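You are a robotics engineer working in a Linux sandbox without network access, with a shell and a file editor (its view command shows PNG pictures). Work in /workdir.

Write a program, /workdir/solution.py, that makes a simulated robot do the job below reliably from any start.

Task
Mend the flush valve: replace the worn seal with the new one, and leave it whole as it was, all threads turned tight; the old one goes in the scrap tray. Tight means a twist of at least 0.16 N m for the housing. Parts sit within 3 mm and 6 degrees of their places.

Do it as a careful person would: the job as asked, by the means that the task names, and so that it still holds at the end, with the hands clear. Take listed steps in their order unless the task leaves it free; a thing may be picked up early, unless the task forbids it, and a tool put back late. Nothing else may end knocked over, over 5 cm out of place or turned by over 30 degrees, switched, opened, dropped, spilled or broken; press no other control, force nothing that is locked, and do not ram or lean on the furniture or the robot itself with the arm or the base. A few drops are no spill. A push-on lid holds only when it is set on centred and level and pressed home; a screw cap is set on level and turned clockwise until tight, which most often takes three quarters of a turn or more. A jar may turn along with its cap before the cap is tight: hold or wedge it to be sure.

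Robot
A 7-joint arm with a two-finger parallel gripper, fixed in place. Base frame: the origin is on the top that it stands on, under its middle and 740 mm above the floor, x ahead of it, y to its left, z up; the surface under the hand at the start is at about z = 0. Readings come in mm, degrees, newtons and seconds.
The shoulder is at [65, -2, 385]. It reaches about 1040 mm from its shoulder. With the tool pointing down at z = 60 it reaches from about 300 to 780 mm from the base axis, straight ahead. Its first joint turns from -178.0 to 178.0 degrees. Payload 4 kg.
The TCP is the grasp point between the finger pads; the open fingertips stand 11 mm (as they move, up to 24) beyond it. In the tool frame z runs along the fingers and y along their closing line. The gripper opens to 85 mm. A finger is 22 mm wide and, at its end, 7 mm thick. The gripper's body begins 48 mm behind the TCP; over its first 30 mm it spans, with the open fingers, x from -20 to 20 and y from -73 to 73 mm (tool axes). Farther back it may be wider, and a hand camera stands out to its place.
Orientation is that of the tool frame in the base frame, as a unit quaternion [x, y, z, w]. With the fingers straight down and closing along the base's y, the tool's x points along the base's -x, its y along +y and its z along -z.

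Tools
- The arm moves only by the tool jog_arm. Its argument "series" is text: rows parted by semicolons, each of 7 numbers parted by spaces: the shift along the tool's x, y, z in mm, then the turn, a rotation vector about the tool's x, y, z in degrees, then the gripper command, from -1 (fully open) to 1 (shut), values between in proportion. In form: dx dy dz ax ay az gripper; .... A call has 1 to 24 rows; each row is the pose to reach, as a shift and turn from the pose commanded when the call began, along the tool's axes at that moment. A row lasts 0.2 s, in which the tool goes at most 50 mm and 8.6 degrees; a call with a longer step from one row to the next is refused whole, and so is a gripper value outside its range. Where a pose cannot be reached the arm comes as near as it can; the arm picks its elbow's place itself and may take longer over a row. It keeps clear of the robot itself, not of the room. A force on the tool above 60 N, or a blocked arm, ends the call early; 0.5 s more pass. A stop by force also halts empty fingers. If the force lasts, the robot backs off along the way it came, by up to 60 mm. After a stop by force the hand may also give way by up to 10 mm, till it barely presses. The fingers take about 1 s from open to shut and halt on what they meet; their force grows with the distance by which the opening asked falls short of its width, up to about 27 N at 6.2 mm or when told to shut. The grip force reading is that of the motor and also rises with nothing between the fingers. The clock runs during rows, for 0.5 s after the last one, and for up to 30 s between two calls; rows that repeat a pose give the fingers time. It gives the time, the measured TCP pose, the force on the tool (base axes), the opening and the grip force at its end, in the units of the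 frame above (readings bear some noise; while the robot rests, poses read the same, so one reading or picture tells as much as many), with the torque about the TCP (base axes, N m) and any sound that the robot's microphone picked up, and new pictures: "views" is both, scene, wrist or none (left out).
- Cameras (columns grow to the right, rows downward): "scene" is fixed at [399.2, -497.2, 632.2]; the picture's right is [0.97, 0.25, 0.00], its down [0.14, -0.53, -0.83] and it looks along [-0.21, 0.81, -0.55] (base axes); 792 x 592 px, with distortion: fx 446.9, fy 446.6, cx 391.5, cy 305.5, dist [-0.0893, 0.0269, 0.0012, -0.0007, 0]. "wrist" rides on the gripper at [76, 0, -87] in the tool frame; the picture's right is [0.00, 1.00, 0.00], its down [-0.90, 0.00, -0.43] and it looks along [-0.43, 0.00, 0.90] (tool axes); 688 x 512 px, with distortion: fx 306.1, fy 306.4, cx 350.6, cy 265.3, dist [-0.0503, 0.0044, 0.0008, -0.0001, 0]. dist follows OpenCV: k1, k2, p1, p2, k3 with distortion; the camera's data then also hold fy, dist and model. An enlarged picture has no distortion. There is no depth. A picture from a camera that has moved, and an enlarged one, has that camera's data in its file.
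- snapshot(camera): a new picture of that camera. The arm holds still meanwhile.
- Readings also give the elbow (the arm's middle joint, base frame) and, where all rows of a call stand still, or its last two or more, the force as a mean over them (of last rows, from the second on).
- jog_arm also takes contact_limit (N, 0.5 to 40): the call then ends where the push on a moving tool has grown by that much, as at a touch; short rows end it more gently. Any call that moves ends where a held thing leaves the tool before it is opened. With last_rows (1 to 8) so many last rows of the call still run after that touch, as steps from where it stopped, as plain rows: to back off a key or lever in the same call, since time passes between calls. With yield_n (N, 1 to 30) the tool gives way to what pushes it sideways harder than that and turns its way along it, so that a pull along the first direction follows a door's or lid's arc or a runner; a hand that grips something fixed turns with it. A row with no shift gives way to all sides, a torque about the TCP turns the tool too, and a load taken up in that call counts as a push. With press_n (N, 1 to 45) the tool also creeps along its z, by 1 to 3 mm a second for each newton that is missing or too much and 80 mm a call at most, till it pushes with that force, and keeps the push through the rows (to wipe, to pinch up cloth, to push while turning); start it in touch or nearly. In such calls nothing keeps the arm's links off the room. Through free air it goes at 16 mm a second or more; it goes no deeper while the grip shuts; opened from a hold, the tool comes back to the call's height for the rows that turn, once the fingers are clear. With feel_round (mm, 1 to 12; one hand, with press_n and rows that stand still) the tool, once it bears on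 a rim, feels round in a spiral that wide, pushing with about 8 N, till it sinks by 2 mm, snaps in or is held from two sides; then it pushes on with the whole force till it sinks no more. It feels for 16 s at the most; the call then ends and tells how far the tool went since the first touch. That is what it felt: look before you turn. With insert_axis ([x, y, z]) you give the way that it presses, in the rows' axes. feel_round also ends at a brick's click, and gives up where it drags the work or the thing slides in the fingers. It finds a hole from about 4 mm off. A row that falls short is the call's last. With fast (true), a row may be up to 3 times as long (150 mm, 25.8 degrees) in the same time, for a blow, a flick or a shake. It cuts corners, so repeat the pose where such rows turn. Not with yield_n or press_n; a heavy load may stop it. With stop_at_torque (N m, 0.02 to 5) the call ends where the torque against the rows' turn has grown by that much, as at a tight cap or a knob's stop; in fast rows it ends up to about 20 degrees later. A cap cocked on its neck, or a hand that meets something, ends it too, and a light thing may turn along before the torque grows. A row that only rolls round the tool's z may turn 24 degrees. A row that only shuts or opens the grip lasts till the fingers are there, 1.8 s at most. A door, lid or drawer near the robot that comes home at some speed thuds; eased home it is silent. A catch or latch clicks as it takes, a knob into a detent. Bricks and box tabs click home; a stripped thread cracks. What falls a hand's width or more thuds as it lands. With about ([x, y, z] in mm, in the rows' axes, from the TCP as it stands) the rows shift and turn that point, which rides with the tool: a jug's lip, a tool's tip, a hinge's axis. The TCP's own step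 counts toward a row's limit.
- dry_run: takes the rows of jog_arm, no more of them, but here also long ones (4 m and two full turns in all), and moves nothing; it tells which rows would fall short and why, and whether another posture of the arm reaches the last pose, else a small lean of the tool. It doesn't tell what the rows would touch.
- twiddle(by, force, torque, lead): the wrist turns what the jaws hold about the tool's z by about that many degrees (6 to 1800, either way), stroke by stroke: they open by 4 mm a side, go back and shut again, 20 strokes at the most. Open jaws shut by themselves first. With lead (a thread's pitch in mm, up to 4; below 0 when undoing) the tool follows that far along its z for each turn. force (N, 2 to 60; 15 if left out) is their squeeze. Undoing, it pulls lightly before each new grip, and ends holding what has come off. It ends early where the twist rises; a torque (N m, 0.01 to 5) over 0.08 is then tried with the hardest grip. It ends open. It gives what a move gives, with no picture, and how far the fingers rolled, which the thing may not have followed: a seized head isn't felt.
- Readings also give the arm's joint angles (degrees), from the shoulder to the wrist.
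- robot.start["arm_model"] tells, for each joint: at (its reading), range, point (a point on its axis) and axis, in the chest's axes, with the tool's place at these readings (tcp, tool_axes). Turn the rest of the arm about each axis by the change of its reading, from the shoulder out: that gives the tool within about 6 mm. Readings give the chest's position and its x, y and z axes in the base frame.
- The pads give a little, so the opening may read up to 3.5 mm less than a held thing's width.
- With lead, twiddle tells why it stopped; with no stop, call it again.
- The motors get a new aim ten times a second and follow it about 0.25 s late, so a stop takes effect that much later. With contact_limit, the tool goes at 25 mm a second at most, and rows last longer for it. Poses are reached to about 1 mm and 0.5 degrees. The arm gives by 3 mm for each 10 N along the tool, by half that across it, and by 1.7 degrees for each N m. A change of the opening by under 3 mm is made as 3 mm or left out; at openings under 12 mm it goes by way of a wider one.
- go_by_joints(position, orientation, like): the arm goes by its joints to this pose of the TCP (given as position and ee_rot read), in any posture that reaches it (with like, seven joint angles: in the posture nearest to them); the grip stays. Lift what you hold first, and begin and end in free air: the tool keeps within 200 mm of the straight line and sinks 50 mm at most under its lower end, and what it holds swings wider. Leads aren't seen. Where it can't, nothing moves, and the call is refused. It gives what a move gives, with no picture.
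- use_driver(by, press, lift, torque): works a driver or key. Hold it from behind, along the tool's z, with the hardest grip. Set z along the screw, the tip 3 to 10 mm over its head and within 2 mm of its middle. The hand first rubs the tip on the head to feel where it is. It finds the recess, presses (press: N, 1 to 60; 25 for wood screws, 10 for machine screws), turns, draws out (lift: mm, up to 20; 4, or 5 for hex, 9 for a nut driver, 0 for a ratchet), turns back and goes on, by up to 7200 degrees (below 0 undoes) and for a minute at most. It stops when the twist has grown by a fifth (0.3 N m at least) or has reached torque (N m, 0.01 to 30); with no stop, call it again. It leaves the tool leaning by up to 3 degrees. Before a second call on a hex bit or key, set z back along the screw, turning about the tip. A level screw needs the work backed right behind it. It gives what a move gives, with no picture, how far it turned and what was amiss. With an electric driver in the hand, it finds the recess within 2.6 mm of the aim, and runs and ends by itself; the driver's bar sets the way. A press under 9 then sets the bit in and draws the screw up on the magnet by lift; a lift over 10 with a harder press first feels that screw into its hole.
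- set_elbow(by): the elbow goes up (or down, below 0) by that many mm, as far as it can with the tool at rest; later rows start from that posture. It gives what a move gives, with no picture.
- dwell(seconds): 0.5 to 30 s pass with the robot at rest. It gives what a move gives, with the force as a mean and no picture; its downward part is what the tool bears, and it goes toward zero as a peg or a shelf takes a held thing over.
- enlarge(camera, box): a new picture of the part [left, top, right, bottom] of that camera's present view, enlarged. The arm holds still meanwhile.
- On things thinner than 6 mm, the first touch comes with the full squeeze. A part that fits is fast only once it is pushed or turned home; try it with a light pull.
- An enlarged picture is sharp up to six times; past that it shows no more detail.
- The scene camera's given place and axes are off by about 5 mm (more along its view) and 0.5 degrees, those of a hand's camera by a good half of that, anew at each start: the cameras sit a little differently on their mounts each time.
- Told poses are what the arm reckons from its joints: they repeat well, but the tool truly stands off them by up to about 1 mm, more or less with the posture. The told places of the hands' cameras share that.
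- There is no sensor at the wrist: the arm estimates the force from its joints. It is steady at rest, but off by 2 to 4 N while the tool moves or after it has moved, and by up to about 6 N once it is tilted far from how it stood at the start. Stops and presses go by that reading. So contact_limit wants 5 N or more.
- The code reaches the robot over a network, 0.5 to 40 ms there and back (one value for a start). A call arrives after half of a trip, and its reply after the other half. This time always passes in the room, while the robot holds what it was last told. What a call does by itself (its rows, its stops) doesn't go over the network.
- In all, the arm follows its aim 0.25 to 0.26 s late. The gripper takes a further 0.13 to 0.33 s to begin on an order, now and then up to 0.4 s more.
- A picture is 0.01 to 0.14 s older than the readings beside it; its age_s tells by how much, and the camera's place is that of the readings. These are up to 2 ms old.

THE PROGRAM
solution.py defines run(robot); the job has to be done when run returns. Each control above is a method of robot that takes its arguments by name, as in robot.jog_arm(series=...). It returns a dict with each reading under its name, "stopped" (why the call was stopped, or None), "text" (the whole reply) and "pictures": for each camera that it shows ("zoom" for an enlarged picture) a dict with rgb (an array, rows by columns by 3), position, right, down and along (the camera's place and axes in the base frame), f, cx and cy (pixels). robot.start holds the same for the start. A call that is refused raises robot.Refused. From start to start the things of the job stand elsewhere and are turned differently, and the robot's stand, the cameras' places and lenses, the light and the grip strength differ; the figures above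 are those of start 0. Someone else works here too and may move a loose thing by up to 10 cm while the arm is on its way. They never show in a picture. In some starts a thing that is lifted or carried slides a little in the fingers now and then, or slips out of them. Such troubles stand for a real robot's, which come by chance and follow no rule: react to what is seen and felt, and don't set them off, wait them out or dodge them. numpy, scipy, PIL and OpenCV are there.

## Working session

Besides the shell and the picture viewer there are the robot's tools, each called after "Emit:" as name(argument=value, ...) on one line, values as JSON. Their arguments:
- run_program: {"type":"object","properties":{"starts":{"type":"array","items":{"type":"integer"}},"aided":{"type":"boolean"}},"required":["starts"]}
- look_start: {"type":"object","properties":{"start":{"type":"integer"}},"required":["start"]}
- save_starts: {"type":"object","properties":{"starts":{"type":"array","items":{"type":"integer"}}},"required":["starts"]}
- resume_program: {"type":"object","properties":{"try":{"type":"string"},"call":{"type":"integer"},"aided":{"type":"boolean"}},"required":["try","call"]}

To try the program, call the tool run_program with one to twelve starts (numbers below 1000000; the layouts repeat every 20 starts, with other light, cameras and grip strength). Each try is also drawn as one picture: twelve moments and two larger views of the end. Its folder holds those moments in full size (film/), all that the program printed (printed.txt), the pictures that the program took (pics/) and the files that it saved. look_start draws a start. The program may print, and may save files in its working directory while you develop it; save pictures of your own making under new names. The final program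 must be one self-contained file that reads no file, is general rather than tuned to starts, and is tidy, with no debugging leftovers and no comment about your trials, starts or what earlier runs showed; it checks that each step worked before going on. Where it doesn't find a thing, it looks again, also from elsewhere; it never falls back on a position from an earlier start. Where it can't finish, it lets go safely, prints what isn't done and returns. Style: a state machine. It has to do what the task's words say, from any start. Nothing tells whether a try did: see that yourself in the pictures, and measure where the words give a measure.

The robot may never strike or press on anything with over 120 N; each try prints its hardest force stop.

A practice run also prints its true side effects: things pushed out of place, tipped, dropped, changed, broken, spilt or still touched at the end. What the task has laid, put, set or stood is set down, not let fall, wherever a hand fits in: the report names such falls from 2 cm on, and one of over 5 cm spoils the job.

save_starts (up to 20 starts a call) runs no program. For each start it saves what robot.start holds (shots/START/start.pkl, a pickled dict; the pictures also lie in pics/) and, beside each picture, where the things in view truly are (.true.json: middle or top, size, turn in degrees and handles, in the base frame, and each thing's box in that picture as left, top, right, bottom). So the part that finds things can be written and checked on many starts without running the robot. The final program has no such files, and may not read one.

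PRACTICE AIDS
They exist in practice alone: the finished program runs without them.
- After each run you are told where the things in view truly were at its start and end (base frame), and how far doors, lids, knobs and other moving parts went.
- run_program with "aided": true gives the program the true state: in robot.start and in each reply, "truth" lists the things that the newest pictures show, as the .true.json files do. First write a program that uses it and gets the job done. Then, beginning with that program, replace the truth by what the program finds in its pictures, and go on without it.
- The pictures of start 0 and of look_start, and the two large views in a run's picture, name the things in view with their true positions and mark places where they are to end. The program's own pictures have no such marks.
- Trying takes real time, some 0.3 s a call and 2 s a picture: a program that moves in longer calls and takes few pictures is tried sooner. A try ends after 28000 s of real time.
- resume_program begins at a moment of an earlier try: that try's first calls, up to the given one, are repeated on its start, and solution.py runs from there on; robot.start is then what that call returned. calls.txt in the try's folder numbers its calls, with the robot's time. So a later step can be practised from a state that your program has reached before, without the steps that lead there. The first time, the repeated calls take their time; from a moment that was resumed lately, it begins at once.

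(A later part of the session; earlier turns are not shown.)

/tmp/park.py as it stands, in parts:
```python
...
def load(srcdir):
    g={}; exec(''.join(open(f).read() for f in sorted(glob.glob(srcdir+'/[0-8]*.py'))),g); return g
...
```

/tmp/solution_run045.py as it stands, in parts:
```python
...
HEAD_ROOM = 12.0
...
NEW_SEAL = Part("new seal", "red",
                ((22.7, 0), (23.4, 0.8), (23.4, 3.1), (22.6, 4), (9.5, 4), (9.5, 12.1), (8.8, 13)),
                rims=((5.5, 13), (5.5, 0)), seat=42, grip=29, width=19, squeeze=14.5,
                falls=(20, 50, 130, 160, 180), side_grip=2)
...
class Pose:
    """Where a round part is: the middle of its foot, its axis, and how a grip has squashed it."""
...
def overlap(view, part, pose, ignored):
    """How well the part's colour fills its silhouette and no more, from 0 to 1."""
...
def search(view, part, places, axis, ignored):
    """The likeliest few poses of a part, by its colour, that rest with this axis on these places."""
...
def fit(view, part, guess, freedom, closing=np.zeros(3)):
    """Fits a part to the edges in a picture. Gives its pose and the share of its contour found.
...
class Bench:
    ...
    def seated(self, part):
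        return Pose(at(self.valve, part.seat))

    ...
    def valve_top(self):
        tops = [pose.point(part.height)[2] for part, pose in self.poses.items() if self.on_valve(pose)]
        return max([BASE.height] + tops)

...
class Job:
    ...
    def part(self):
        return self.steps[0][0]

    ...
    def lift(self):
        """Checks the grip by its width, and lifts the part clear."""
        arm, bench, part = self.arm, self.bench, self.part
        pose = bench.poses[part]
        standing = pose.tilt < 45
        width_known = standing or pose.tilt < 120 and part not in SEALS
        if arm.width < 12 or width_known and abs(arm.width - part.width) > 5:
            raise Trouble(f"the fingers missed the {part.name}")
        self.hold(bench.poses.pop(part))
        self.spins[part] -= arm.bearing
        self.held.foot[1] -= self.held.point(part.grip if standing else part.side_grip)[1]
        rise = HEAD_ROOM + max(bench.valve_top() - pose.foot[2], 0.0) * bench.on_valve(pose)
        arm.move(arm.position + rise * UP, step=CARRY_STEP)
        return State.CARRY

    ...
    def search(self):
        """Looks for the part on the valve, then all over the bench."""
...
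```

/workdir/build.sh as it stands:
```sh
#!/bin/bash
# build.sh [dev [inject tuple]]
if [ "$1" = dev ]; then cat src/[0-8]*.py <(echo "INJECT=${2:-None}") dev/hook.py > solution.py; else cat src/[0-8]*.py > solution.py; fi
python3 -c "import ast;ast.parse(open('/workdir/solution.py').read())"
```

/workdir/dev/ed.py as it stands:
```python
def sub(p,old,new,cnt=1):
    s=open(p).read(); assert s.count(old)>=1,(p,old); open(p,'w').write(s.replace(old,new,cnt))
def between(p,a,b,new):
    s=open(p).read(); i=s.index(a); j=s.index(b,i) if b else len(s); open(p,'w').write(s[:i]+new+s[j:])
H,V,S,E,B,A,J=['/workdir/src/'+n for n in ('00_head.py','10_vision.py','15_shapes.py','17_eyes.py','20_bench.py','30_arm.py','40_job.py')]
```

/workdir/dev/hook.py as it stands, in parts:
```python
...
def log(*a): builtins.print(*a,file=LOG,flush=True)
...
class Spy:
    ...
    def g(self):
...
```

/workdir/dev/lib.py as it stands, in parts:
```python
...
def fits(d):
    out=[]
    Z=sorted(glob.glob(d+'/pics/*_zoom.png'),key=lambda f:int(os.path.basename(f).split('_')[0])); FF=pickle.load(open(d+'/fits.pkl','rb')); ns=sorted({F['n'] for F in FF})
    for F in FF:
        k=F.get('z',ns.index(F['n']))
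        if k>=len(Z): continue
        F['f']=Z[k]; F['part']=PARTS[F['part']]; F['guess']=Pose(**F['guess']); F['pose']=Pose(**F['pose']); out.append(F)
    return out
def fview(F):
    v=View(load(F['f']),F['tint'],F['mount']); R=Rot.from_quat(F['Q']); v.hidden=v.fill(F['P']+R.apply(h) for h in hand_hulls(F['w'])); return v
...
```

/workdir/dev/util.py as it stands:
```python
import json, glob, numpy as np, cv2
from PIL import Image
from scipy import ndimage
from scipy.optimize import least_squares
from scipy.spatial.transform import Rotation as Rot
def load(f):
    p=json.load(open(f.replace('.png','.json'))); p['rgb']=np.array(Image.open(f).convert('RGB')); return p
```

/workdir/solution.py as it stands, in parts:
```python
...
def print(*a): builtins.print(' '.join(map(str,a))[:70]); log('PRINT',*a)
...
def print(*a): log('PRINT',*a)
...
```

```bash
cd /workdir; for s in 7 9; do echo == $s; tac runs/046_start$s/log.txt | sed '/^EXP/q' | tac | grep -v "ov 0.0[0-9]\|\[recover\|\[search" | awk '/^   dry/{k=substr($0,1,75); if(d++>1)next} !/^   dry/{d=0} /^   fit/{if(f++>1)next} !/^   fit/{f=0} {print}' | cut -c1-165 | head -34; done
```

```text
== 7
EXP 20 140 room 93.0 370 -49 17 85
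PRINT carry: injected
   by joints [9.9, 23.0, 10.6, 76.7, -5.4, 60.9, 3.9] None
[approach] 324 t=408.8 overflow sleeve [638.6  31.9 428.9] w 85.1 j7 3.9
   fit 329 overflow sleeve [889.8 -19.7  16.3] moved [ 1.6 -1.3 -0.4] tilt 84.9 az -81 found 0.99 ov 0.98 err [-0.2 -0.7 -0.7] (85, 104.0)
   fit 329 overflow sleeve [889.7 -18.7  16.9] moved [-2.3  0.8  0.2] tilt 88.8 az 99 found 0.56 ov 0.90 err [-0.3  0.3 -0.1] (85, 104.0)
[grasp] 329 t=412.6 overflow sleeve [890.4 -17.8 129.8] w 85.1 j7 51.7
   dry  row 8 (row 8: joint 4 at its end (1 is at the shoulder); short by 70.0 mm and 0.0 
   dry  row 6 (row 6: joint 4 at its end (1 is at the shoulder); short by 80.0 mm and 0.0 
PRINT grasp: the overflow sleeve or its place is out of reach
[approach] 360 t=428.8 overflow sleeve [670.0 -15.0 429.6] w 85.1 j7 5.2
   fit 365 overflow sleeve [889.5 -19.6  15.3] moved [-0.3  0.1 -1.3] tilt 83.9 az -81 found 0.99 ov 0.98 err [-0.5 -0.6 -1.7] (85, 104.0)
   fit 365 overflow sleeve [889.4 -19.7  14.6] moved [-2.0 -0.0 -2.1] tilt 93.1 az 99 found 0.64 ov 0.90 err [-0.6 -0.7 -2.4] (85, 104.0)
[grasp] 365 t=432.7 overflow sleeve [890.3 -20.0 129.4] w 85.1 j7 -38.9
   dry  row 3, 4 (row 3: joint 4 at its end (1 is at the shoulder); short by 2.0 mm and 3.
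   dry  row 6, 7 (row 6: joint 4 at its end (1 is at the shoulder); short by 2.0 mm and 4.
PRINT grasp: the overflow sleeve or its place is out of reach
[approach] 396 t=448.6 overflow sleeve [669.9 -14.0 429.0] w 85.1 j7 6.0
   fit 401 overflow sleeve [889.3 -19.8  15.6] moved [ 1.5 -0.2 -1.1] tilt 83.0 az -80 found 0.99 ov 0.98 err [-0.7 -0.8 -1.4] (85, 104.0)
   fit 401 overflow sleeve [893.2 -18.3  14.2] moved [ 0.5  1.2 -2.5] tilt 90.8 az 100 found 0.53 ov 0.77 err [ 3.2  0.7 -2.8] (85, 104.0)
[grasp] 401 t=452.4 overflow sleeve [890.4 -19.5 128.7] w 85.1 j7 10.5
   dry  row 6 (row 6: joint 4 at its end (1 is at the shoulder); short by 50.0 mm and 1.0 
   dry  row 6, 7 (row 6: joint 4 at its end (1 is at the shoulder); short by 1.0 mm and 3.
PRINT grasp: the overflow sleeve or its place is out of reach
[approach] 432 t=468.4 overflow sleeve [670.1 -14.5 429.6] w 85.1 j7 6.8
   fit 437 overflow sleeve [889.8 -19.7  16.2] moved [ 0.5  0.1 -0.4] tilt 84.8 az -81 found 1.00 ov 0.99 err [-0.2 -0.7 -0.8] (85, 104.0)
   fit 437 overflow sleeve [889.7 -18.4  17.2] moved [-2.9  1.4  0.5] tilt 87.6 az 99 found 0.54 ov 0.90 err [-0.3  0.6  0.2] (85, 104.0)
[grasp] 437 t=472.6 overflow sleeve [889.4 -19.9 128.3] w 85.1 j7 53.9
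   dry  row 6, 7 (row 6: joint 4 at its end (1 is at the shoulder); short by 1.0 mm and 3.
   dry  row 5, 6 (row 5: joint 4 at its end (1 is at the shoulder); short by 2.0 mm and 3.
PRINT grasp: the overflow sleeve or its place is out of reach
[approach] 468 t=487.8 overflow sleeve [670.6 -14.2 428.6] w 85.1 j7 6.4
   fit 473 overflow sleeve [889.4 -19.8  15.2] moved [ 1.2 -0.1 -1.4] tilt 83.9 az -80 found 0.97 ov 0.98 err [-0.6 -0.8 -1.8] (85, 104.0)
   fit 473 overflow sleeve [889.3 -19.1  15.7] moved [-2.7 -0.5 -0.9] tilt 89.3 az 99 found 0.55 ov 0.90 err [-0.7 -0.1 -1.3] (85, 104.0)
== 9
EXP 20 231 room 122.0 12 186 17 84
PRINT carry: injected
   by joints [38.3, 4.8, 0.0, 100.6, 2.0, 54.9, -6.1] None
[approach] 737 t=914.3 overflow sleeve [412.3 268.9 429.3] w 85.3 j7 -6.1
   dry  row 5, 6 (row 5: joint 4 at its end (1 is at the shoulder); short by 10.0 mm and 2
   dry  row 4, 5 (row 4: joint 4 at its end (1 is at the shoulder); short by 10.0 mm and 2
   fit 744 overflow sleeve [173.6 191.0  16.2] moved [ 0.2  0.1 -0.4] tilt 84.5 az -143 found 0.99 ov 0.99 err [-0.4 -1.0 -0.8] (84, 128.0)
   fit 744 overflow sleeve [170.0 187.8  15.8] moved [-1.7  0.1 -0.9] tilt 84.4 az 49 found 0.39 ov 0.80 err [-4.0 -4.2 -1.2] (84, 128.0)
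[grasp] 744 t=919.0 overflow sleeve [173.0 190.0 129.8] w 85.3 j7 -15.2
   dry  row 1, 2 (row 1: the arm would meet the robot's body; short by 4.0 mm and 1.0 degr
   dry  row 8, 9 (row 8: the arm would meet the robot's body; short by 1.0 mm and 6.0 degr
PRINT grasp: the overflow sleeve or its place is out of reach
[approach] 775 t=934.6 overflow sleeve [242.8 267.0 430.6] w 85.3 j7 -3.6
   fit 780 overflow sleeve [173.6 191.1  16.3] moved [-0.0  0.1 -1.0] tilt 84.2 az -143 found 0.94 ov 0.99 err [-0.4 -0.9 -0.7] (84, 128.0)
   fit 780 overflow sleeve [171.8 190.2  15.8] moved [-0.1 -0.8 -1.5] tilt 90.0 az 34 found 0.59 ov 0.88 err [-2.2 -1.8 -1.2] (84, 128.0)
[grasp] 780 t=939.5 overflow sleeve [173.5 190.9 129.9] w 85.3 j7 -31.7
   dry  row 4 (row 4: the arm would meet the robot's body; short by 81.0 mm and 3.0 degree
   dry  row 7, 8 (row 7: the arm would meet the robot's body; short by 2.0 mm and 8.0 degr
PRINT grasp: the overflow sleeve or its place is out of reach
   by joints [51.0, -11.7, -6.6, 115.6, 2.7, 56.5, -11.0] None
[approach] 812 t=957.2 overflow sleeve [241.1 266.6 429.6] w 85.3 j7 -11.0
   dry  row 2, 3 (row 2: joint 4 at its end (1 is at the shoulder); short by 33.0 mm and 2
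   dry  row 2, 3 (row 2: joint 4 at its end (1 is at the shoulder); short by 33.0 mm and 3
   fit 819 overflow sleeve [173.9 190.6  16.1] moved [ 0.3 -0.5 -1.2] tilt 84.4 az -143 found 0.98 ov 0.99 err [-0.1 -1.4 -0.9] (84, 128.0)
   fit 819 overflow sleeve [170.0 187.1  14.5] moved [-1.4  0.4 -2.2] tilt 84.6 az 40 found 0.39 ov 0.83 err [-4.0 -4.9 -2.5] (84, 128.0)
[grasp] 819 t=960.7 overflow sleeve [173.4 191.2 130.3] w 85.3 j7 -8.7
   dry  row 1, 2 (row 1: the arm would meet the robot's body; short by 4.0 mm and 1.0 degr
   dry  row 8, 9 (row 8: the arm would meet the robot's body; short by 1.0 mm and 6.0 degr
PRINT grasp: the overflow sleeve or its place is out of reach
[approach] 850 t=976.4 overflow sleeve [243.3 268.0 429.3] w 85.3 j7 -7.6
   dry  row 4, 5 (row 4: joint 4 at its end (1 is at the shoulder); short by 10.0 mm and 2
   dry  row 4, 5 (row 4: joint 4 at its end (1 is at the shoulder); short by 38.0 mm and 7
   fit 857 overflow sleeve [173.7 190.9  16.0] moved [-0.2  0.3 -1.4] tilt 84.4 az -143 found 0.97 ov 0.99 err [-0.3 -1.1 -1.0] (84, 128.0)
   fit 857 overflow sleeve [172.6 190.6  18.8] moved [-0.2  2.2  2.1] tilt 84.4 az 39 found 0.42 ov 0.86 err [-1.4 -1.4  1.8] (84, 128.0)
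```

```bash
cd /workdir; ./build.sh; cmp solution.py /tmp/solution_run045.py && echo same; python3 - <<'EOF'
import glob,cv2,numpy as np
rows=[]
for s in (78,83):
    fs=sorted(glob.glob(f'/workdir/runs/045_start{s}/pics/*_zoom.png')); sel=[]
    for f in fs:
        im=cv2.imread(f).astype(int); red=((im[...,2]-im[...,1]>70)&(abs(im[...,1]-im[...,0])<22)).mean()
        if red>0.04: sel.append(f)
    print(s,[f[-12:-9] for f in sel])
    ims=[cv2.putText(cv2.resize(cv2.imread(f),(250,186)),f[-12:-9],(4,16),0,0.5,(255,255,255)) for f in sel[:6]]
    rows.append(np.hstack(ims+[np.zeros_like(ims[0])]*(6-len(ims))))
cv2.imwrite('/tmp/regrip.png',np.vstack(rows))
EOF
```

```text
same
78 ['174', '211', '223', '226', '237']
83 ['180', '194', '212', '224', '227', '238']
```

View /tmp/regrip.png

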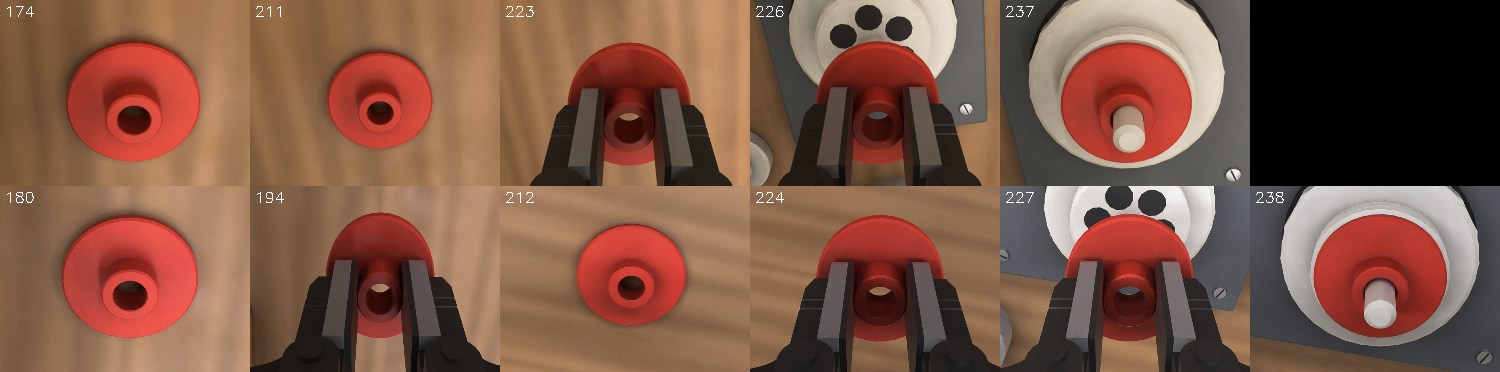

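```bash
cd /workdir; ls runs/045_start78/pics/*_zoom.png | sed 's/.*pics.//' | tr '\n' ' '; python3 - <<'EOF'
import glob,cv2,numpy as np,re,pickle,sys
fs=[f for f in sorted(glob.glob('/workdir/runs/045_start78/pics/*_zoom.png')) if 174<int(f[-12:-9])<211]
cv2.imwrite('/tmp/regrip.png',np.hstack([cv2.resize(cv2.imread(f),(400,298)) for f in fs+['/workdir/runs/045_start83/pics/194_zoom.png']]))
print()
for d in sorted(glob.glob('/workdir/runs/0[34][3489]_start*')):
    if d.split('/')[-1][:3] not in ('038','039','043','044'): continue
    L=open(d+'/log.txt').read()
    ls=[l for l in L.split('\n') if re.match(r'   fit \d+ new seal',l)]
    for F in pickle.load(open(d+'/fits.pkl','rb')):
        if F['part']=='new seal' and F['state']=='carry':
            l=[l for l in ls if l.startswith('   fit %d '%F['n'])][0]
            print('%s w%.1f sq%.2f f%s'%(d[-2:],F['w'],np.trace(F['pose']['squash']),re.search(r'found (\S+)',l).group(1)),end=' | '); break
EOF
```

```text
008_zoom.png 012_zoom.png 015_zoom.png 019_zoom.png 036_zoom.png 041_zoom.png 053_zoom.png 091_zoom.png 096_zoom.png 107_zoom.png 124_zoom.png 128_zoom.png 137_zoom.png 174_zoom.png 190_zoom.png 211_zoom.png 223_zoom.png 226_zoom.png 237_zoom.png 242_zoom.png 256_zoom.png 259_zoom.png 270_zoom.png 275_zoom.png 289_zoom.png 292_zoom.png 309_zoom.png 315_zoom.png 328_zoom.png 331_zoom.png 342_zoom.png 
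32 w18.9 sq0.00 f1.00 | 33 w18.8 sq0.00 f1.00 | 34 w18.9 sq-0.00 f0.99 | 35 w16.1 sq0.14 f0.98 | 36 w16.0 sq0.14 f1.00 | 37 w16.4 sq0.12 f0.98 | 38 w18.8 sq0.00 f1.00 | 39 w18.7 sq-0.00 f1.00 | 40 w16.5 sq0.13 f1.00 | 41 w18.7 sq-0.00 f0.99 | 42 w18.9 sq-0.00 f1.00 | 43 w14.9 sq0.02 f0.59 | 44 w16.4 sq0.12 f1.00 | 45 w18.9 sq-0.01 f0.97 | 46 w18.9 sq0.00 f1.00 | 47 w18.9 sq-0.00 f1.00 | 48 w18.8 sq0.00 f0.98 | 49 w16.7 sq0.11 f0.99 | 50 w17.7 sq0.08 f0.98 | 51 w18.5 sq0.04 f1.00 | 52 w18.9 sq0.00 f1.00 | 53 w18.5 sq0.03 f0.97 | 54 w18.9 sq-0.00 f1.00 | 55 w18.8 sq-0.00 f1.00 | 56 w18.9 sq-0.00 f0.98 | 57 w18.8 sq0.00 f1.00 | 58 w18.7 sq0.00 f1.00 | 59 w18.9 sq-0.00 f1.00 | 60 w16.1 sq0.13 f1.00 | 61 w17.8 sq0.04 f0.99 | 62 w18.8 sq0.00 f0.99 | 63 w14.7 sq0.02 f0.58 | 64 w16.4 sq0.12 f0.99 | 65 w18.7 sq-0.00 f1.00 | 66 w14.3 sq0.01 f0.04 | 67 w16.4 sq0.13 f0.99 | 56 w16.1 sq0.15 f0.98 | 66 w18.7 sq0.00 f1.00 | 68 w17.9 sq0.05 f1.00 | 69 w16.5 sq0.11 f1.00 | 70 w17.5 sq0.07 f1.00 | 71 w18.7 sq-0.00 f0.97 | 72 w18.7 sq0.00 f1.00 | 74 w18.8 sq-0.00 f1.00 | 75 w18.4 sq0.03 f1.00 | 76 w16.0 sq0.13 f0.90 | 77 w18.3 sq0.03 f0.99 | 
```

View /tmp/regrip.png

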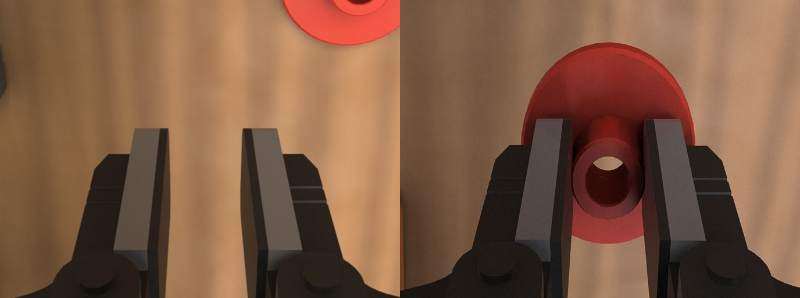

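```bash
cd /workdir; sed -n '12,60p' dev/lib.py
```

```text
    ims=[cv2.resize(i,None,fx=scale,fy=scale,interpolation=cv2.INTER_AREA) for i in ims]
    h=max(i.shape[0] for i in ims); w=max(i.shape[1] for i in ims)
    W=np.zeros((h*((len(ims)+cols-1)//cols),w*cols,3),np.uint8)
    for k,i in enumerate(ims): W[k//cols*h:k//cols*h+i.shape[0],k%cols*w:k%cols*w+i.shape[1]]=i
    Image.fromarray(W).save(out)
PAL=dict(wood=(120,80,40),yellow=(255,255,0),red=(255,0,0),orange=(255,140,0),green=(0,255,0),pale=(220,220,255))
def classes(v):
    im=np.zeros_like(v.rgb)
    for n in ('wood','pale','orange','yellow','red','green'): im[v.signal(n)>0]=PAL[n]
    return im
import re
def toolpose(p):
    """tool pose from a wrist picture's told camera"""
    A=np.column_stack([p['right'],p['down'],p['along']]); c,s=0.9026,0.4305
    B=np.column_stack([[0,1,0],[-c,0,-s],[-s,0,c]])
    R=Rot.from_matrix(A@B.T); return np.array(p['position'])-R.apply([76,0,-87]),R
def entries(d):
    pics=sorted(glob.glob(d+'/pics/*_wrist.png'))[1:]
    L=[l for l in open(d+'/log.txt' if os.path.exists(d+'/log.txt') else d+'/printed.txt') if re.match(r'\[(overview|cal|look|gripped|lifted|over|down|left)\]',l)]
    out=[]
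    for f,l in zip(pics,L):
        m=re.search(r'gf=\S+ (.*) c=(\[.*?\]) tilt=(\d+)',l)
        out.append(dict(f=f,tag=l[1:l.index(']')],w=float(re.search(r' w=(\S+)',l)[1]),name=m and m[1],c=m and np.array(eval(m[2])),tilt=m and int(m[3])))
    return out
def wview(f,w,tint,mount=np.zeros(6)):
    p=load(f); v=View(p,tint,mount); P,R=toolpose(p); v.hidden=v.fill(P+R.apply(h) for h in hand_hulls(w)); v.P,v.R=P,R; return v
PARTS={p.name:p for p in (SLEEVE,HOUSING,PISTON,NEW_SEAL,WORN_SEAL)}
def overlay(v,part=None,pose=None,k=1,crop=False):
    im=cv2.resize(v.rgb,None,fx=k,fy=k,interpolation=cv2.INTER_CUBIC)
    cs,_=cv2.findContours(cv2.resize(v.hidden.astype(np.uint8),None,fx=k,fy=k,interpolation=cv2.INTER_NEAREST),cv2.RETR_LIST,cv2.CHAIN_APPROX_NONE); cv2.drawContours(im,cs,-1,(255,0,255),1)
    if pose is not None:
        q=v.project(pose.place(contour(v,part,pose)[0]))
        for x in (q+.5)*k-.5: cv2.circle(im,(int(round(x[0])),int(round(x[1]))),1,(0,255,255),-1)
        if crop:
            c=(q.min(0)+q.max(0))/2*k; h=(q.max(0)-q.min(0)).max()*k*.6
            im=cv2.resize(cv2.getRectSubPix(im,(int(2*h),int(2*h)),tuple(map(float,c))),(crop,crop),interpolation=cv2.INTER_AREA)
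    return im
def fits(d):
    out=[]
    Z=sorted(glob.glob(d+'/pics/*_zoom.png'),key=lambda f:int(os.path.basename(f).split('_')[0])); FF=pickle.load(open(d+'/fits.pkl','rb')); ns=sorted({F['n'] for F in FF})
    for F in FF:
        k=F.get('z',ns.index(F['n']))
        if k>=len(Z): continue
        F['f']=Z[k]; F['part']=PARTS[F['part']]; F['guess']=Pose(**F['guess']); F['pose']=Pose(**F['pose']); out.append(F)
    return out
def fview(F):
    v=View(load(F['f']),F['tint'],F['mount']); R=Rot.from_quat(F['Q']); v.hidden=v.fill(F['P']+R.apply(h) for h in hand_hulls(F['w'])); return v
np.set_printoptions(precision=1,suppress=True,floatmode='fixed',linewidth=200)
```

```bash
cd /workdir; cat > /tmp/sq.py <<'EOF'
exec(open('/workdir/dev/lib.py').read())
for d in ['038_start43','043_start63','038_start35','043_start60','043_start61','039_start50','043_start59','044_start76']:
    for F in fits('/workdir/runs/'+d):
        if F['part'] is NEW_SEAL and F['state']=='carry':
            v=fview(F); y=Rot.from_quat(F['Q']).apply([0,1,0]); g=F['guess']; o=[]
            for s in (0,1-F['w']/19):
                p,f=fit(v,NEW_SEAL,Pose(g.foot,g.axis,s*np.outer(y,y)),*F['args'])
                o.append('sq %.2f found %.2f ov %.2f tilt %.1f moved %s'%(np.trace(p.squash),f,overlap(v,NEW_SEAL,p,v.hidden),p.tilt,p.foot-g.foot))
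            print(d[-2:],F['w'],' -> '.join(o)); break
EOF
python3 /tmp/sq.py
```

```text
43 14.9 sq 0.02 found 0.59 ov 0.84 tilt 0.6 moved [ 0.1  0.6 -0.8] -> sq 0.21 found 1.00 ov 0.98 tilt 0.0 moved [1.0 0.7 0.4]
63 14.7 sq 0.02 found 0.58 ov 0.83 tilt 0.4 moved [-0.1 -0.2 -1.1] -> sq 0.21 found 1.00 ov 0.98 tilt 0.1 moved [ 0.5 -0.1 -0.2]
35 16.1 sq 0.14 found 0.98 ov 0.98 tilt 0.6 moved [-0.2  0.5 -0.6] -> sq 0.15 found 0.98 ov 0.98 tilt 0.3 moved [-0.1  0.3 -0.2]
60 16.1 sq 0.13 found 1.00 ov 0.98 tilt 0.4 moved [-1.6  0.2 -0.6] -> sq 0.14 found 1.00 ov 0.98 tilt 0.1 moved [-1.1  0.3  0.1]
61 17.8 sq 0.04 found 0.99 ov 0.98 tilt 0.7 moved [-0.5  0.5 -0.5] -> sq 0.05 found 1.00 ov 0.98 tilt 0.5 moved [-0.3  0.5 -0.2]
50 17.7 sq 0.08 found 0.98 ov 0.98 tilt 0.3 moved [ 0.1 -0.2 -0.1] -> sq 0.08 found 0.94 ov 0.98 tilt 0.4 moved [ 0.1 -0.0  0.1]
59 18.9 sq -0.00 found 1.00 ov 0.98 tilt 0.4 moved [-0.4  0.2 -0.8] -> sq -0.00 found 1.00 ov 0.98 tilt 0.4 moved [-0.3  0.2 -0.7]
76 16.0 sq 0.13 found 0.90 ov 0.96 tilt 1.0 moved [-1.0  0.2 -0.8] -> sq 0.15 found 0.99 ov 0.97 tilt 0.2 moved [-0.9 -0.3 -0.2]
```

```bash
cd /workdir; python3 - <<'EOF'
exec(open('/workdir/dev/ed.py').read())
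sub(J,'''        rise = HEAD_ROOM + max(bench.valve_top()''','''        if standing and part is NEW_SEAL:
            self.held.squash[1, 1] = 1 - arm.width / part.width
        rise = HEAD_ROOM + max(bench.valve_top()''')
EOF
./build.sh; diff solution.py /tmp/solution_run045.py; md5sum solution.py
```

```text
1233,1234d1232
<         if standing and part is NEW_SEAL:
<             self.held.squash[1, 1] = 1 - arm.width / part.width
85074174b400f1890dc23519c5ef2b98  solution.py
```

Emit:
run_program(starts=[90,91,92,93,94,95,96,97,98,99,100,103])

```text
start 90: the program ran to its end; ended at 465 s after 366 calls; force stops 0; side effects: none; picture: runs/047_start90/film.png
truly, at the start (base frame, mm): new seal middle [401.0, 475.0, 7.0], turned -26.0 degrees; piston middle [244.0, 392.0, 115.0], turned 45.0 degrees; overflow sleeve middle [244.0, 392.0, 174.0], turned 45.0 degrees; housing middle [244.0, 392.0, 90.0], turned 45.0 degrees; worn seal middle [244.0, 392.0, 49.0], turned 45.0 degrees; scrap top [421.0, 611.0, 4.0], turned 144.0 degrees
truly, at the end (base frame, mm): new seal middle [244.0, 392.0, 49.0], turned -26.0 degrees; piston middle [245.0, 392.0, 115.0], turned 40.0 degrees; overflow sleeve middle [245.0, 393.0, 174.0], turned 48.0 degrees; housing middle [244.0, 392.0, 90.0], turned 45.0 degrees; worn seal middle [422.0, 605.0, 11.0], turned 43.0 degrees; scrap top [422.0, 611.0, 4.0], turned 144.0 degrees; leaflet middle [95.0, 640.0, 133.0], turned 31.0 degrees; scrap tray middle [422.0, 611.0, 13.0], turned 144.0 degrees
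carry: the piston doesn't sit in the fingers as it should
carry: the overflow sleeve doesn't sit in the fingers as it should

start 91: the program ran to its end; ended at 366 s after 281 calls; force stops 0; side effects: none; picture: runs/047_start91/film.png
truly, at the start (base frame, mm): new seal middle [375.0, 318.0, 7.0], turned 105.0 degrees; piston middle [244.0, 393.0, 115.0], turned 45.0 degrees; overflow sleeve middle [244.0, 393.0, 174.0], turned 45.0 degrees; housing middle [244.0, 393.0, 90.0], turned 45.0 degrees; scrap top [570.0, 517.0, 4.0], turned 41.0 degrees
truly, at the end (base frame, mm): piston middle [243.0, 392.0, 115.0], turned 45.0 degrees; overflow sleeve middle [244.0, 393.0, 174.0], turned 45.0 degrees; housing middle [244.0, 393.0, 90.0], turned 46.0 degrees; worn seal middle [569.0, 516.0, 11.0], turned 175.0 degrees; scrap top [570.0, 516.0, 4.0], turned 41.0 degrees; leaflet middle [194.0, 640.0, 133.0], turned 26.0 degrees

start 92: the program ran to its end; ended at 362 s after 276 calls; force stops 0; side effects: none; picture: runs/047_start92/film.png
truly, at the start (base frame, mm): new seal middle [715.0, -52.0, 7.0], turned -129.0 degrees; piston middle [550.0, 55.0, 115.0], turned 0.0 degrees; overflow sleeve middle [550.0, 55.0, 174.0], turned 0.0 degrees; housing middle [550.0, 55.0, 90.0], turned 0.0 degrees; worn seal middle [550.0, 55.0, 49.0], turned 0.0 degrees; scrap top [865.0, 57.0, 4.0], turned -22.0 degrees
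truly, at the end (base frame, mm): piston middle [549.0, 55.0, 115.0], turned 0.0 degrees; overflow sleeve middle [550.0, 55.0, 174.0], turned 0.0 degrees; housing middle [550.0, 55.0, 90.0], turned -1.0 degrees; worn seal middle [863.0, 57.0, 11.0], turned -3.0 degrees; scrap top [864.0, 57.0, 4.0], turned -22.0 degrees; leaflet middle [586.0, 359.0, 133.0], turned 11.0 degrees; scrap tray middle [864.0, 57.0, 13.0], turned -22.0 degrees

start 93: the program ran to its end; ended at 387 s after 288 calls; force stops 0; side effects: none; picture: runs/047_start93/film.png
truly, at the start (base frame, mm): new seal middle [439.0, -30.0, 7.0], turned -53.0 degrees; piston middle [450.0, 105.0, 115.0], turned 0.0 degrees; overflow sleeve middle [450.0, 105.0, 174.0], turned 0.0 degrees; housing middle [450.0, 105.0, 90.0], turned 0.0 degrees; worn seal middle [450.0, 105.0, 49.0], turned 0.0 degrees; scrap top [670.0, 80.0, 4.0], turned -95.0 degrees
truly, at the end (base frame, mm): piston middle [449.0, 104.0, 115.0], turned 0.0 degrees; overflow sleeve middle [450.0, 105.0, 174.0], turned 0.0 degrees; housing middle [450.0, 105.0, 90.0], turned 1.0 degrees; worn seal middle [673.0, 85.0, 11.0], turned -6.0 degrees; scrap top [671.0, 80.0, 4.0], turned -95.0 degrees; scrap tray middle [671.0, 80.0, 13.0], turned -95.0 degrees; leaflet middle [662.0, 377.0, 133.0], turned -10.0 degrees

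start 94: the program ran to its end; ended at 383 s after 282 calls; force stops 0; side effects: none; picture: runs/047_start94/film.png
truly, at the start (base frame, mm): new seal middle [720.0, 92.0, 7.0], turned 126.0 degrees; piston middle [500.0, 105.0, 115.0], turned 0.0 degrees; overflow sleeve middle [500.0, 105.0, 174.0], turned 0.0 degrees; housing middle [500.0, 105.0, 90.0], turned 0.0 degrees; worn seal middle [500.0, 105.0, 49.0], turned 0.0 degrees; scrap top [847.0, 34.0, 4.0], turned 61.0 degrees; leaflet middle [603.0, 386.0, 133.0], turned -2.0 degrees
truly, at the end (base frame, mm): new seal middle [500.0, 105.0, 49.0], turned 125.0 degrees; piston middle [500.0, 105.0, 115.0], turned 0.0 degrees; overflow sleeve middle [501.0, 105.0, 174.0], turned 1.0 degrees; housing middle [500.0, 105.0, 90.0], turned 2.0 degrees; worn seal middle [837.0, 41.0, 11.0], turned -8.0 degrees; scrap top [848.0, 34.0, 4.0], turned 61.0 degrees; leaflet middle [603.0, 386.0, 133.0], turned -2.0 degrees

start 95: the program ran to its end; ended at 382 s after 279 calls; force stops 0; side effects: none; picture: runs/047_start95/film.png
truly, at the start (base frame, mm): new seal middle [722.0, 16.0, 7.0], turned -63.0 degrees; piston middle [550.0, 5.0, 115.0], turned 0.0 degrees; overflow sleeve middle [550.0, 5.0, 174.0], turned 0.0 degrees; housing middle [550.0, 5.0, 90.0], turned 0.0 degrees; worn seal middle [550.0, 5.0, 49.0], turned 0.0 degrees; scrap top [761.0, -117.0, 4.0], turned -30.0 degrees; scrap tray middle [761.0, -117.0, 13.0], turned -30.0 degrees
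truly, at the end (base frame, mm): new seal middle [550.0, 4.0, 49.0], turned -66.0 degrees; piston middle [550.0, 4.0, 115.0], turned 0.0 degrees; overflow sleeve middle [550.0, 5.0, 174.0], turned 3.0 degrees; housing middle [550.0, 5.0, 90.0], turned -4.0 degrees; worn seal middle [766.0, -119.0, 11.0], turned -9.0 degrees; scrap top [762.0, -117.0, 4.0], turned -30.0 degrees; scrap tray middle [762.0, -117.0, 13.0], turned -30.0 degrees; leaflet middle [691.0, 300.0, 133.0], turned -3.0 degrees

start 96: the program ran to its end; ended at 399 s after 295 calls; force stops 0; side effects: none; picture: runs/047_start96/film.png
truly, at the start (base frame, mm): new seal middle [550.0, -94.0, 7.0], turned -35.0 degrees; piston middle [500.0, 55.0, 115.0], turned 0.0 degrees; overflow sleeve middle [500.0, 55.0, 174.0], turned 0.0 degrees; housing middle [500.0, 55.0, 90.0], turned 0.0 degrees; worn seal middle [500.0, 55.0, 49.0], turned 0.0 degrees; scrap top [709.0, -43.0, 4.0], turned 27.0 degrees; leaflet middle [600.0, 261.0, 133.0], turned -4.0 degrees
truly, at the end (base frame, mm): new seal middle [500.0, 55.0, 49.0], turned -36.0 degrees; piston middle [500.0, 55.0, 115.0], turned 0.0 degrees; overflow sleeve middle [500.0, 55.0, 174.0], turned 0.0 degrees; housing middle [500.0, 55.0, 90.0], turned -2.0 degrees; worn seal middle [716.0, -42.0, 11.0], turned -38.0 degrees; scrap top [710.0, -43.0, 4.0], turned 27.0 degrees; leaflet middle [600.0, 261.0, 133.0], turned -4.0 degrees; scrap tray middle [710.0, -43.0, 13.0], turned 27.0 degrees

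start 97: the program ran to its end; ended at 380 s after 275 calls; force stops 0; side effects: none; picture: runs/047_start97/film.png
truly, at the start (base frame, mm): new seal middle [374.0, 511.0, 7.0], turned 133.0 degrees; piston middle [385.0, 322.0, 115.0], turned 45.0 degrees; overflow sleeve middle [385.0, 322.0, 174.0], turned 45.0 degrees; housing middle [385.0, 322.0, 90.0], turned 45.0 degrees; worn seal middle [385.0, 322.0, 49.0], turned 45.0 degrees; scrap top [548.0, 486.0, 4.0], turned -163.0 degrees
truly, at the end (base frame, mm): new seal middle [385.0, 321.0, 49.0], turned 136.0 degrees; piston middle [385.0, 321.0, 115.0], turned 45.0 degrees; overflow sleeve middle [385.0, 322.0, 174.0], turned 45.0 degrees; housing middle [385.0, 322.0, 90.0], turned 46.0 degrees; worn seal middle [558.0, 490.0, 11.0], turned 29.0 degrees; scrap top [549.0, 488.0, 4.0], turned -163.0 degrees; scrap tray middle [549.0, 488.0, 13.0], turned -163.0 degrees; leaflet middle [259.0, 646.0, 133.0], turned 35.0 degrees

start 98: the program ran to its end; ended at 361 s after 275 calls; force stops 0; side effects: none; picture: runs/047_start98/film.png
truly, at the start (base frame, mm): new seal middle [452.0, -16.0, 7.0], turned 164.0 degrees; piston middle [500.0, 105.0, 115.0], turned 0.0 degrees; overflow sleeve middle [500.0, 105.0, 174.0], turned 0.0 degrees; housing middle [500.0, 105.0, 90.0], turned 0.0 degrees; worn seal middle [500.0, 105.0, 49.0], turned 0.0 degrees; scrap top [665.0, 122.0, 4.0], turned -27.0 degrees; leaflet middle [530.0, 389.0, 133.0], turned -2.0 degrees
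truly, at the end (base frame, mm): piston middle [499.0, 104.0, 115.0], turned -1.0 degrees; overflow sleeve middle [500.0, 105.0, 174.0], turned 0.0 degrees; housing middle [500.0, 105.0, 90.0], turned -3.0 degrees; worn seal middle [670.0, 117.0, 11.0], turned -2.0 degrees; scrap top [667.0, 122.0, 4.0], turned -27.0 degrees; scrap tray middle [667.0, 122.0, 13.0], turned -27.0 degrees; leaflet middle [530.0, 389.0, 133.0], turned -2.0 degrees

start 99: the program ran to its end; ended at 374 s after 277 calls; force stops 0; side effects: none; picture: runs/047_start99/film.png
truly, at the start (base frame, mm): new seal middle [591.0, -119.0, 7.0], turned 40.0 degrees; piston middle [450.0, 5.0, 115.0], turned 0.0 degrees; overflow sleeve middle [450.0, 5.0, 174.0], turned 0.0 degrees; housing middle [450.0, 5.0, 90.0], turned 0.0 degrees; worn seal middle [450.0, 5.0, 49.0], turned 0.0 degrees; scrap top [741.0, -149.0, 4.0], turned 2.0 degrees
truly, at the end (base frame, mm): new seal middle [449.0, 5.0, 49.0], turned 40.0 degrees; piston middle [449.0, 5.0, 115.0], turned 0.0 degrees; overflow sleeve middle [449.0, 5.0, 174.0], turned 0.0 degrees; housing middle [450.0, 5.0, 90.0], turned 0.0 degrees; worn seal middle [748.0, -148.0, 11.0], turned -11.0 degrees; scrap top [742.0, -149.0, 4.0], turned 2.0 degrees; leaflet middle [511.0, 252.0, 133.0], turned -18.0 degrees

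start 100: the program ran to its end; ended at 371 s after 282 calls; force stops 0; side effects: none; picture: runs/047_start100/film.png
truly, at the start (base frame, mm): new seal middle [538.0, 97.0, 7.0], turned -89.0 degrees; piston middle [400.0, 105.0, 115.0], turned 0.0 degrees; overflow sleeve middle [400.0, 105.0, 174.0], turned 0.0 degrees; housing middle [400.0, 105.0, 90.0], turned 0.0 degrees; worn seal middle [400.0, 105.0, 49.0], turned 0.0 degrees; scrap top [648.0, 123.0, 4.0], turned 166.0 degrees; leaflet middle [572.0, 424.0, 133.0], turned 11.0 degrees
truly, at the end (base frame, mm): new seal middle [400.0, 104.0, 49.0], turned -88.0 degrees; piston middle [400.0, 104.0, 115.0], turned 0.0 degrees; overflow sleeve middle [400.0, 105.0, 174.0], turned -1.0 degrees; housing middle [400.0, 105.0, 90.0], turned 2.0 degrees; worn seal middle [658.0, 116.0, 11.0], turned -4.0 degrees; scrap top [649.0, 123.0, 4.0], turned 166.0 degrees; scrap tray middle [649.0, 123.0, 13.0], turned 166.0 degrees; leaflet middle [572.0, 424.0, 133.0], turned 11.0 degrees

start 103: the program ran to its end; ended at 374 s after 285 calls; force stops 0; side effects: none; picture: runs/047_start103/film.png
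truly, at the start (base frame, mm): new seal middle [733.0, 7.0, 7.0], turned 179.0 degrees; piston middle [400.0, 55.0, 115.0], turned 0.0 degrees; overflow sleeve middle [400.0, 55.0, 174.0], turned 0.0 degrees; housing middle [400.0, 55.0, 90.0], turned 0.0 degrees; worn seal middle [400.0, 55.0, 49.0], turned 0.0 degrees; scrap top [609.0, 136.0, 4.0], turned 174.0 degrees
truly, at the end (base frame, mm): new seal middle [400.0, 55.0, 49.0], turned 169.0 degrees; piston middle [399.0, 55.0, 115.0], turned 0.0 degrees; overflow sleeve middle [400.0, 55.0, 174.0], turned 0.0 degrees; housing middle [400.0, 55.0, 90.0], turned 1.0 degrees; worn seal middle [614.0, 136.0, 11.0], turned 4.0 degrees; scrap top [610.0, 137.0, 4.0], turned 174.0 degrees; scrap tray middle [610.0, 137.0, 13.0], turned 174.0 degrees; leaflet middle [454.0, 362.0, 133.0], turned 9.0 degrees
```

```bash
cd /workdir; cat > /tmp/seated.py <<'EOF'
import glob,cv2,numpy as np,sys
ims=[]
for d in sys.argv[1:]:
    fs=sorted(glob.glob(f'/workdir/runs/{d}/pics/*_zoom.png'),key=lambda f:int(f.split('/')[-1].split('_')[0])); sel=[]
    for f in fs:
        im=cv2.imread(f).astype(int)
        if ((im[...,2]-im[...,1]>60)&(abs(im[...,1]-im[...,0])<25)).mean()>0.08: sel.append(f)
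    ims.append(cv2.putText(cv2.resize(cv2.imread(sel[-1]),(250,186)),d[9:],(4,16),0,0.5,(0,255,255)))
cv2.imwrite('/tmp/seated.png',np.hstack(ims))
EOF
python3 /tmp/seated.py 047_start91 047_start92 047_start93 047_start98; python3 - <<'EOF'
import glob,cv2,numpy as np
fs=sorted(glob.glob('/workdir/runs/047_start90/pics/*_zoom.png'))[4:]
ims=[cv2.putText(cv2.resize(cv2.imread(f),(150,112)),f[-12:-9],(2,12),0,0.4,(0,255,255)) for f in fs]
ims+=[np.zeros_like(ims[0])]*(-len(ims)%9)
top=cv2.imread('/tmp/seated.png'); top=cv2.copyMakeBorder(top,0,6,0,1350-top.shape[1],0)
cv2.imwrite('/tmp/seated.png',np.vstack([top]+[np.hstack(ims[i:i+9]) for i in range(0,len(ims),9)]))
EOF
```

```text
(no output)
```

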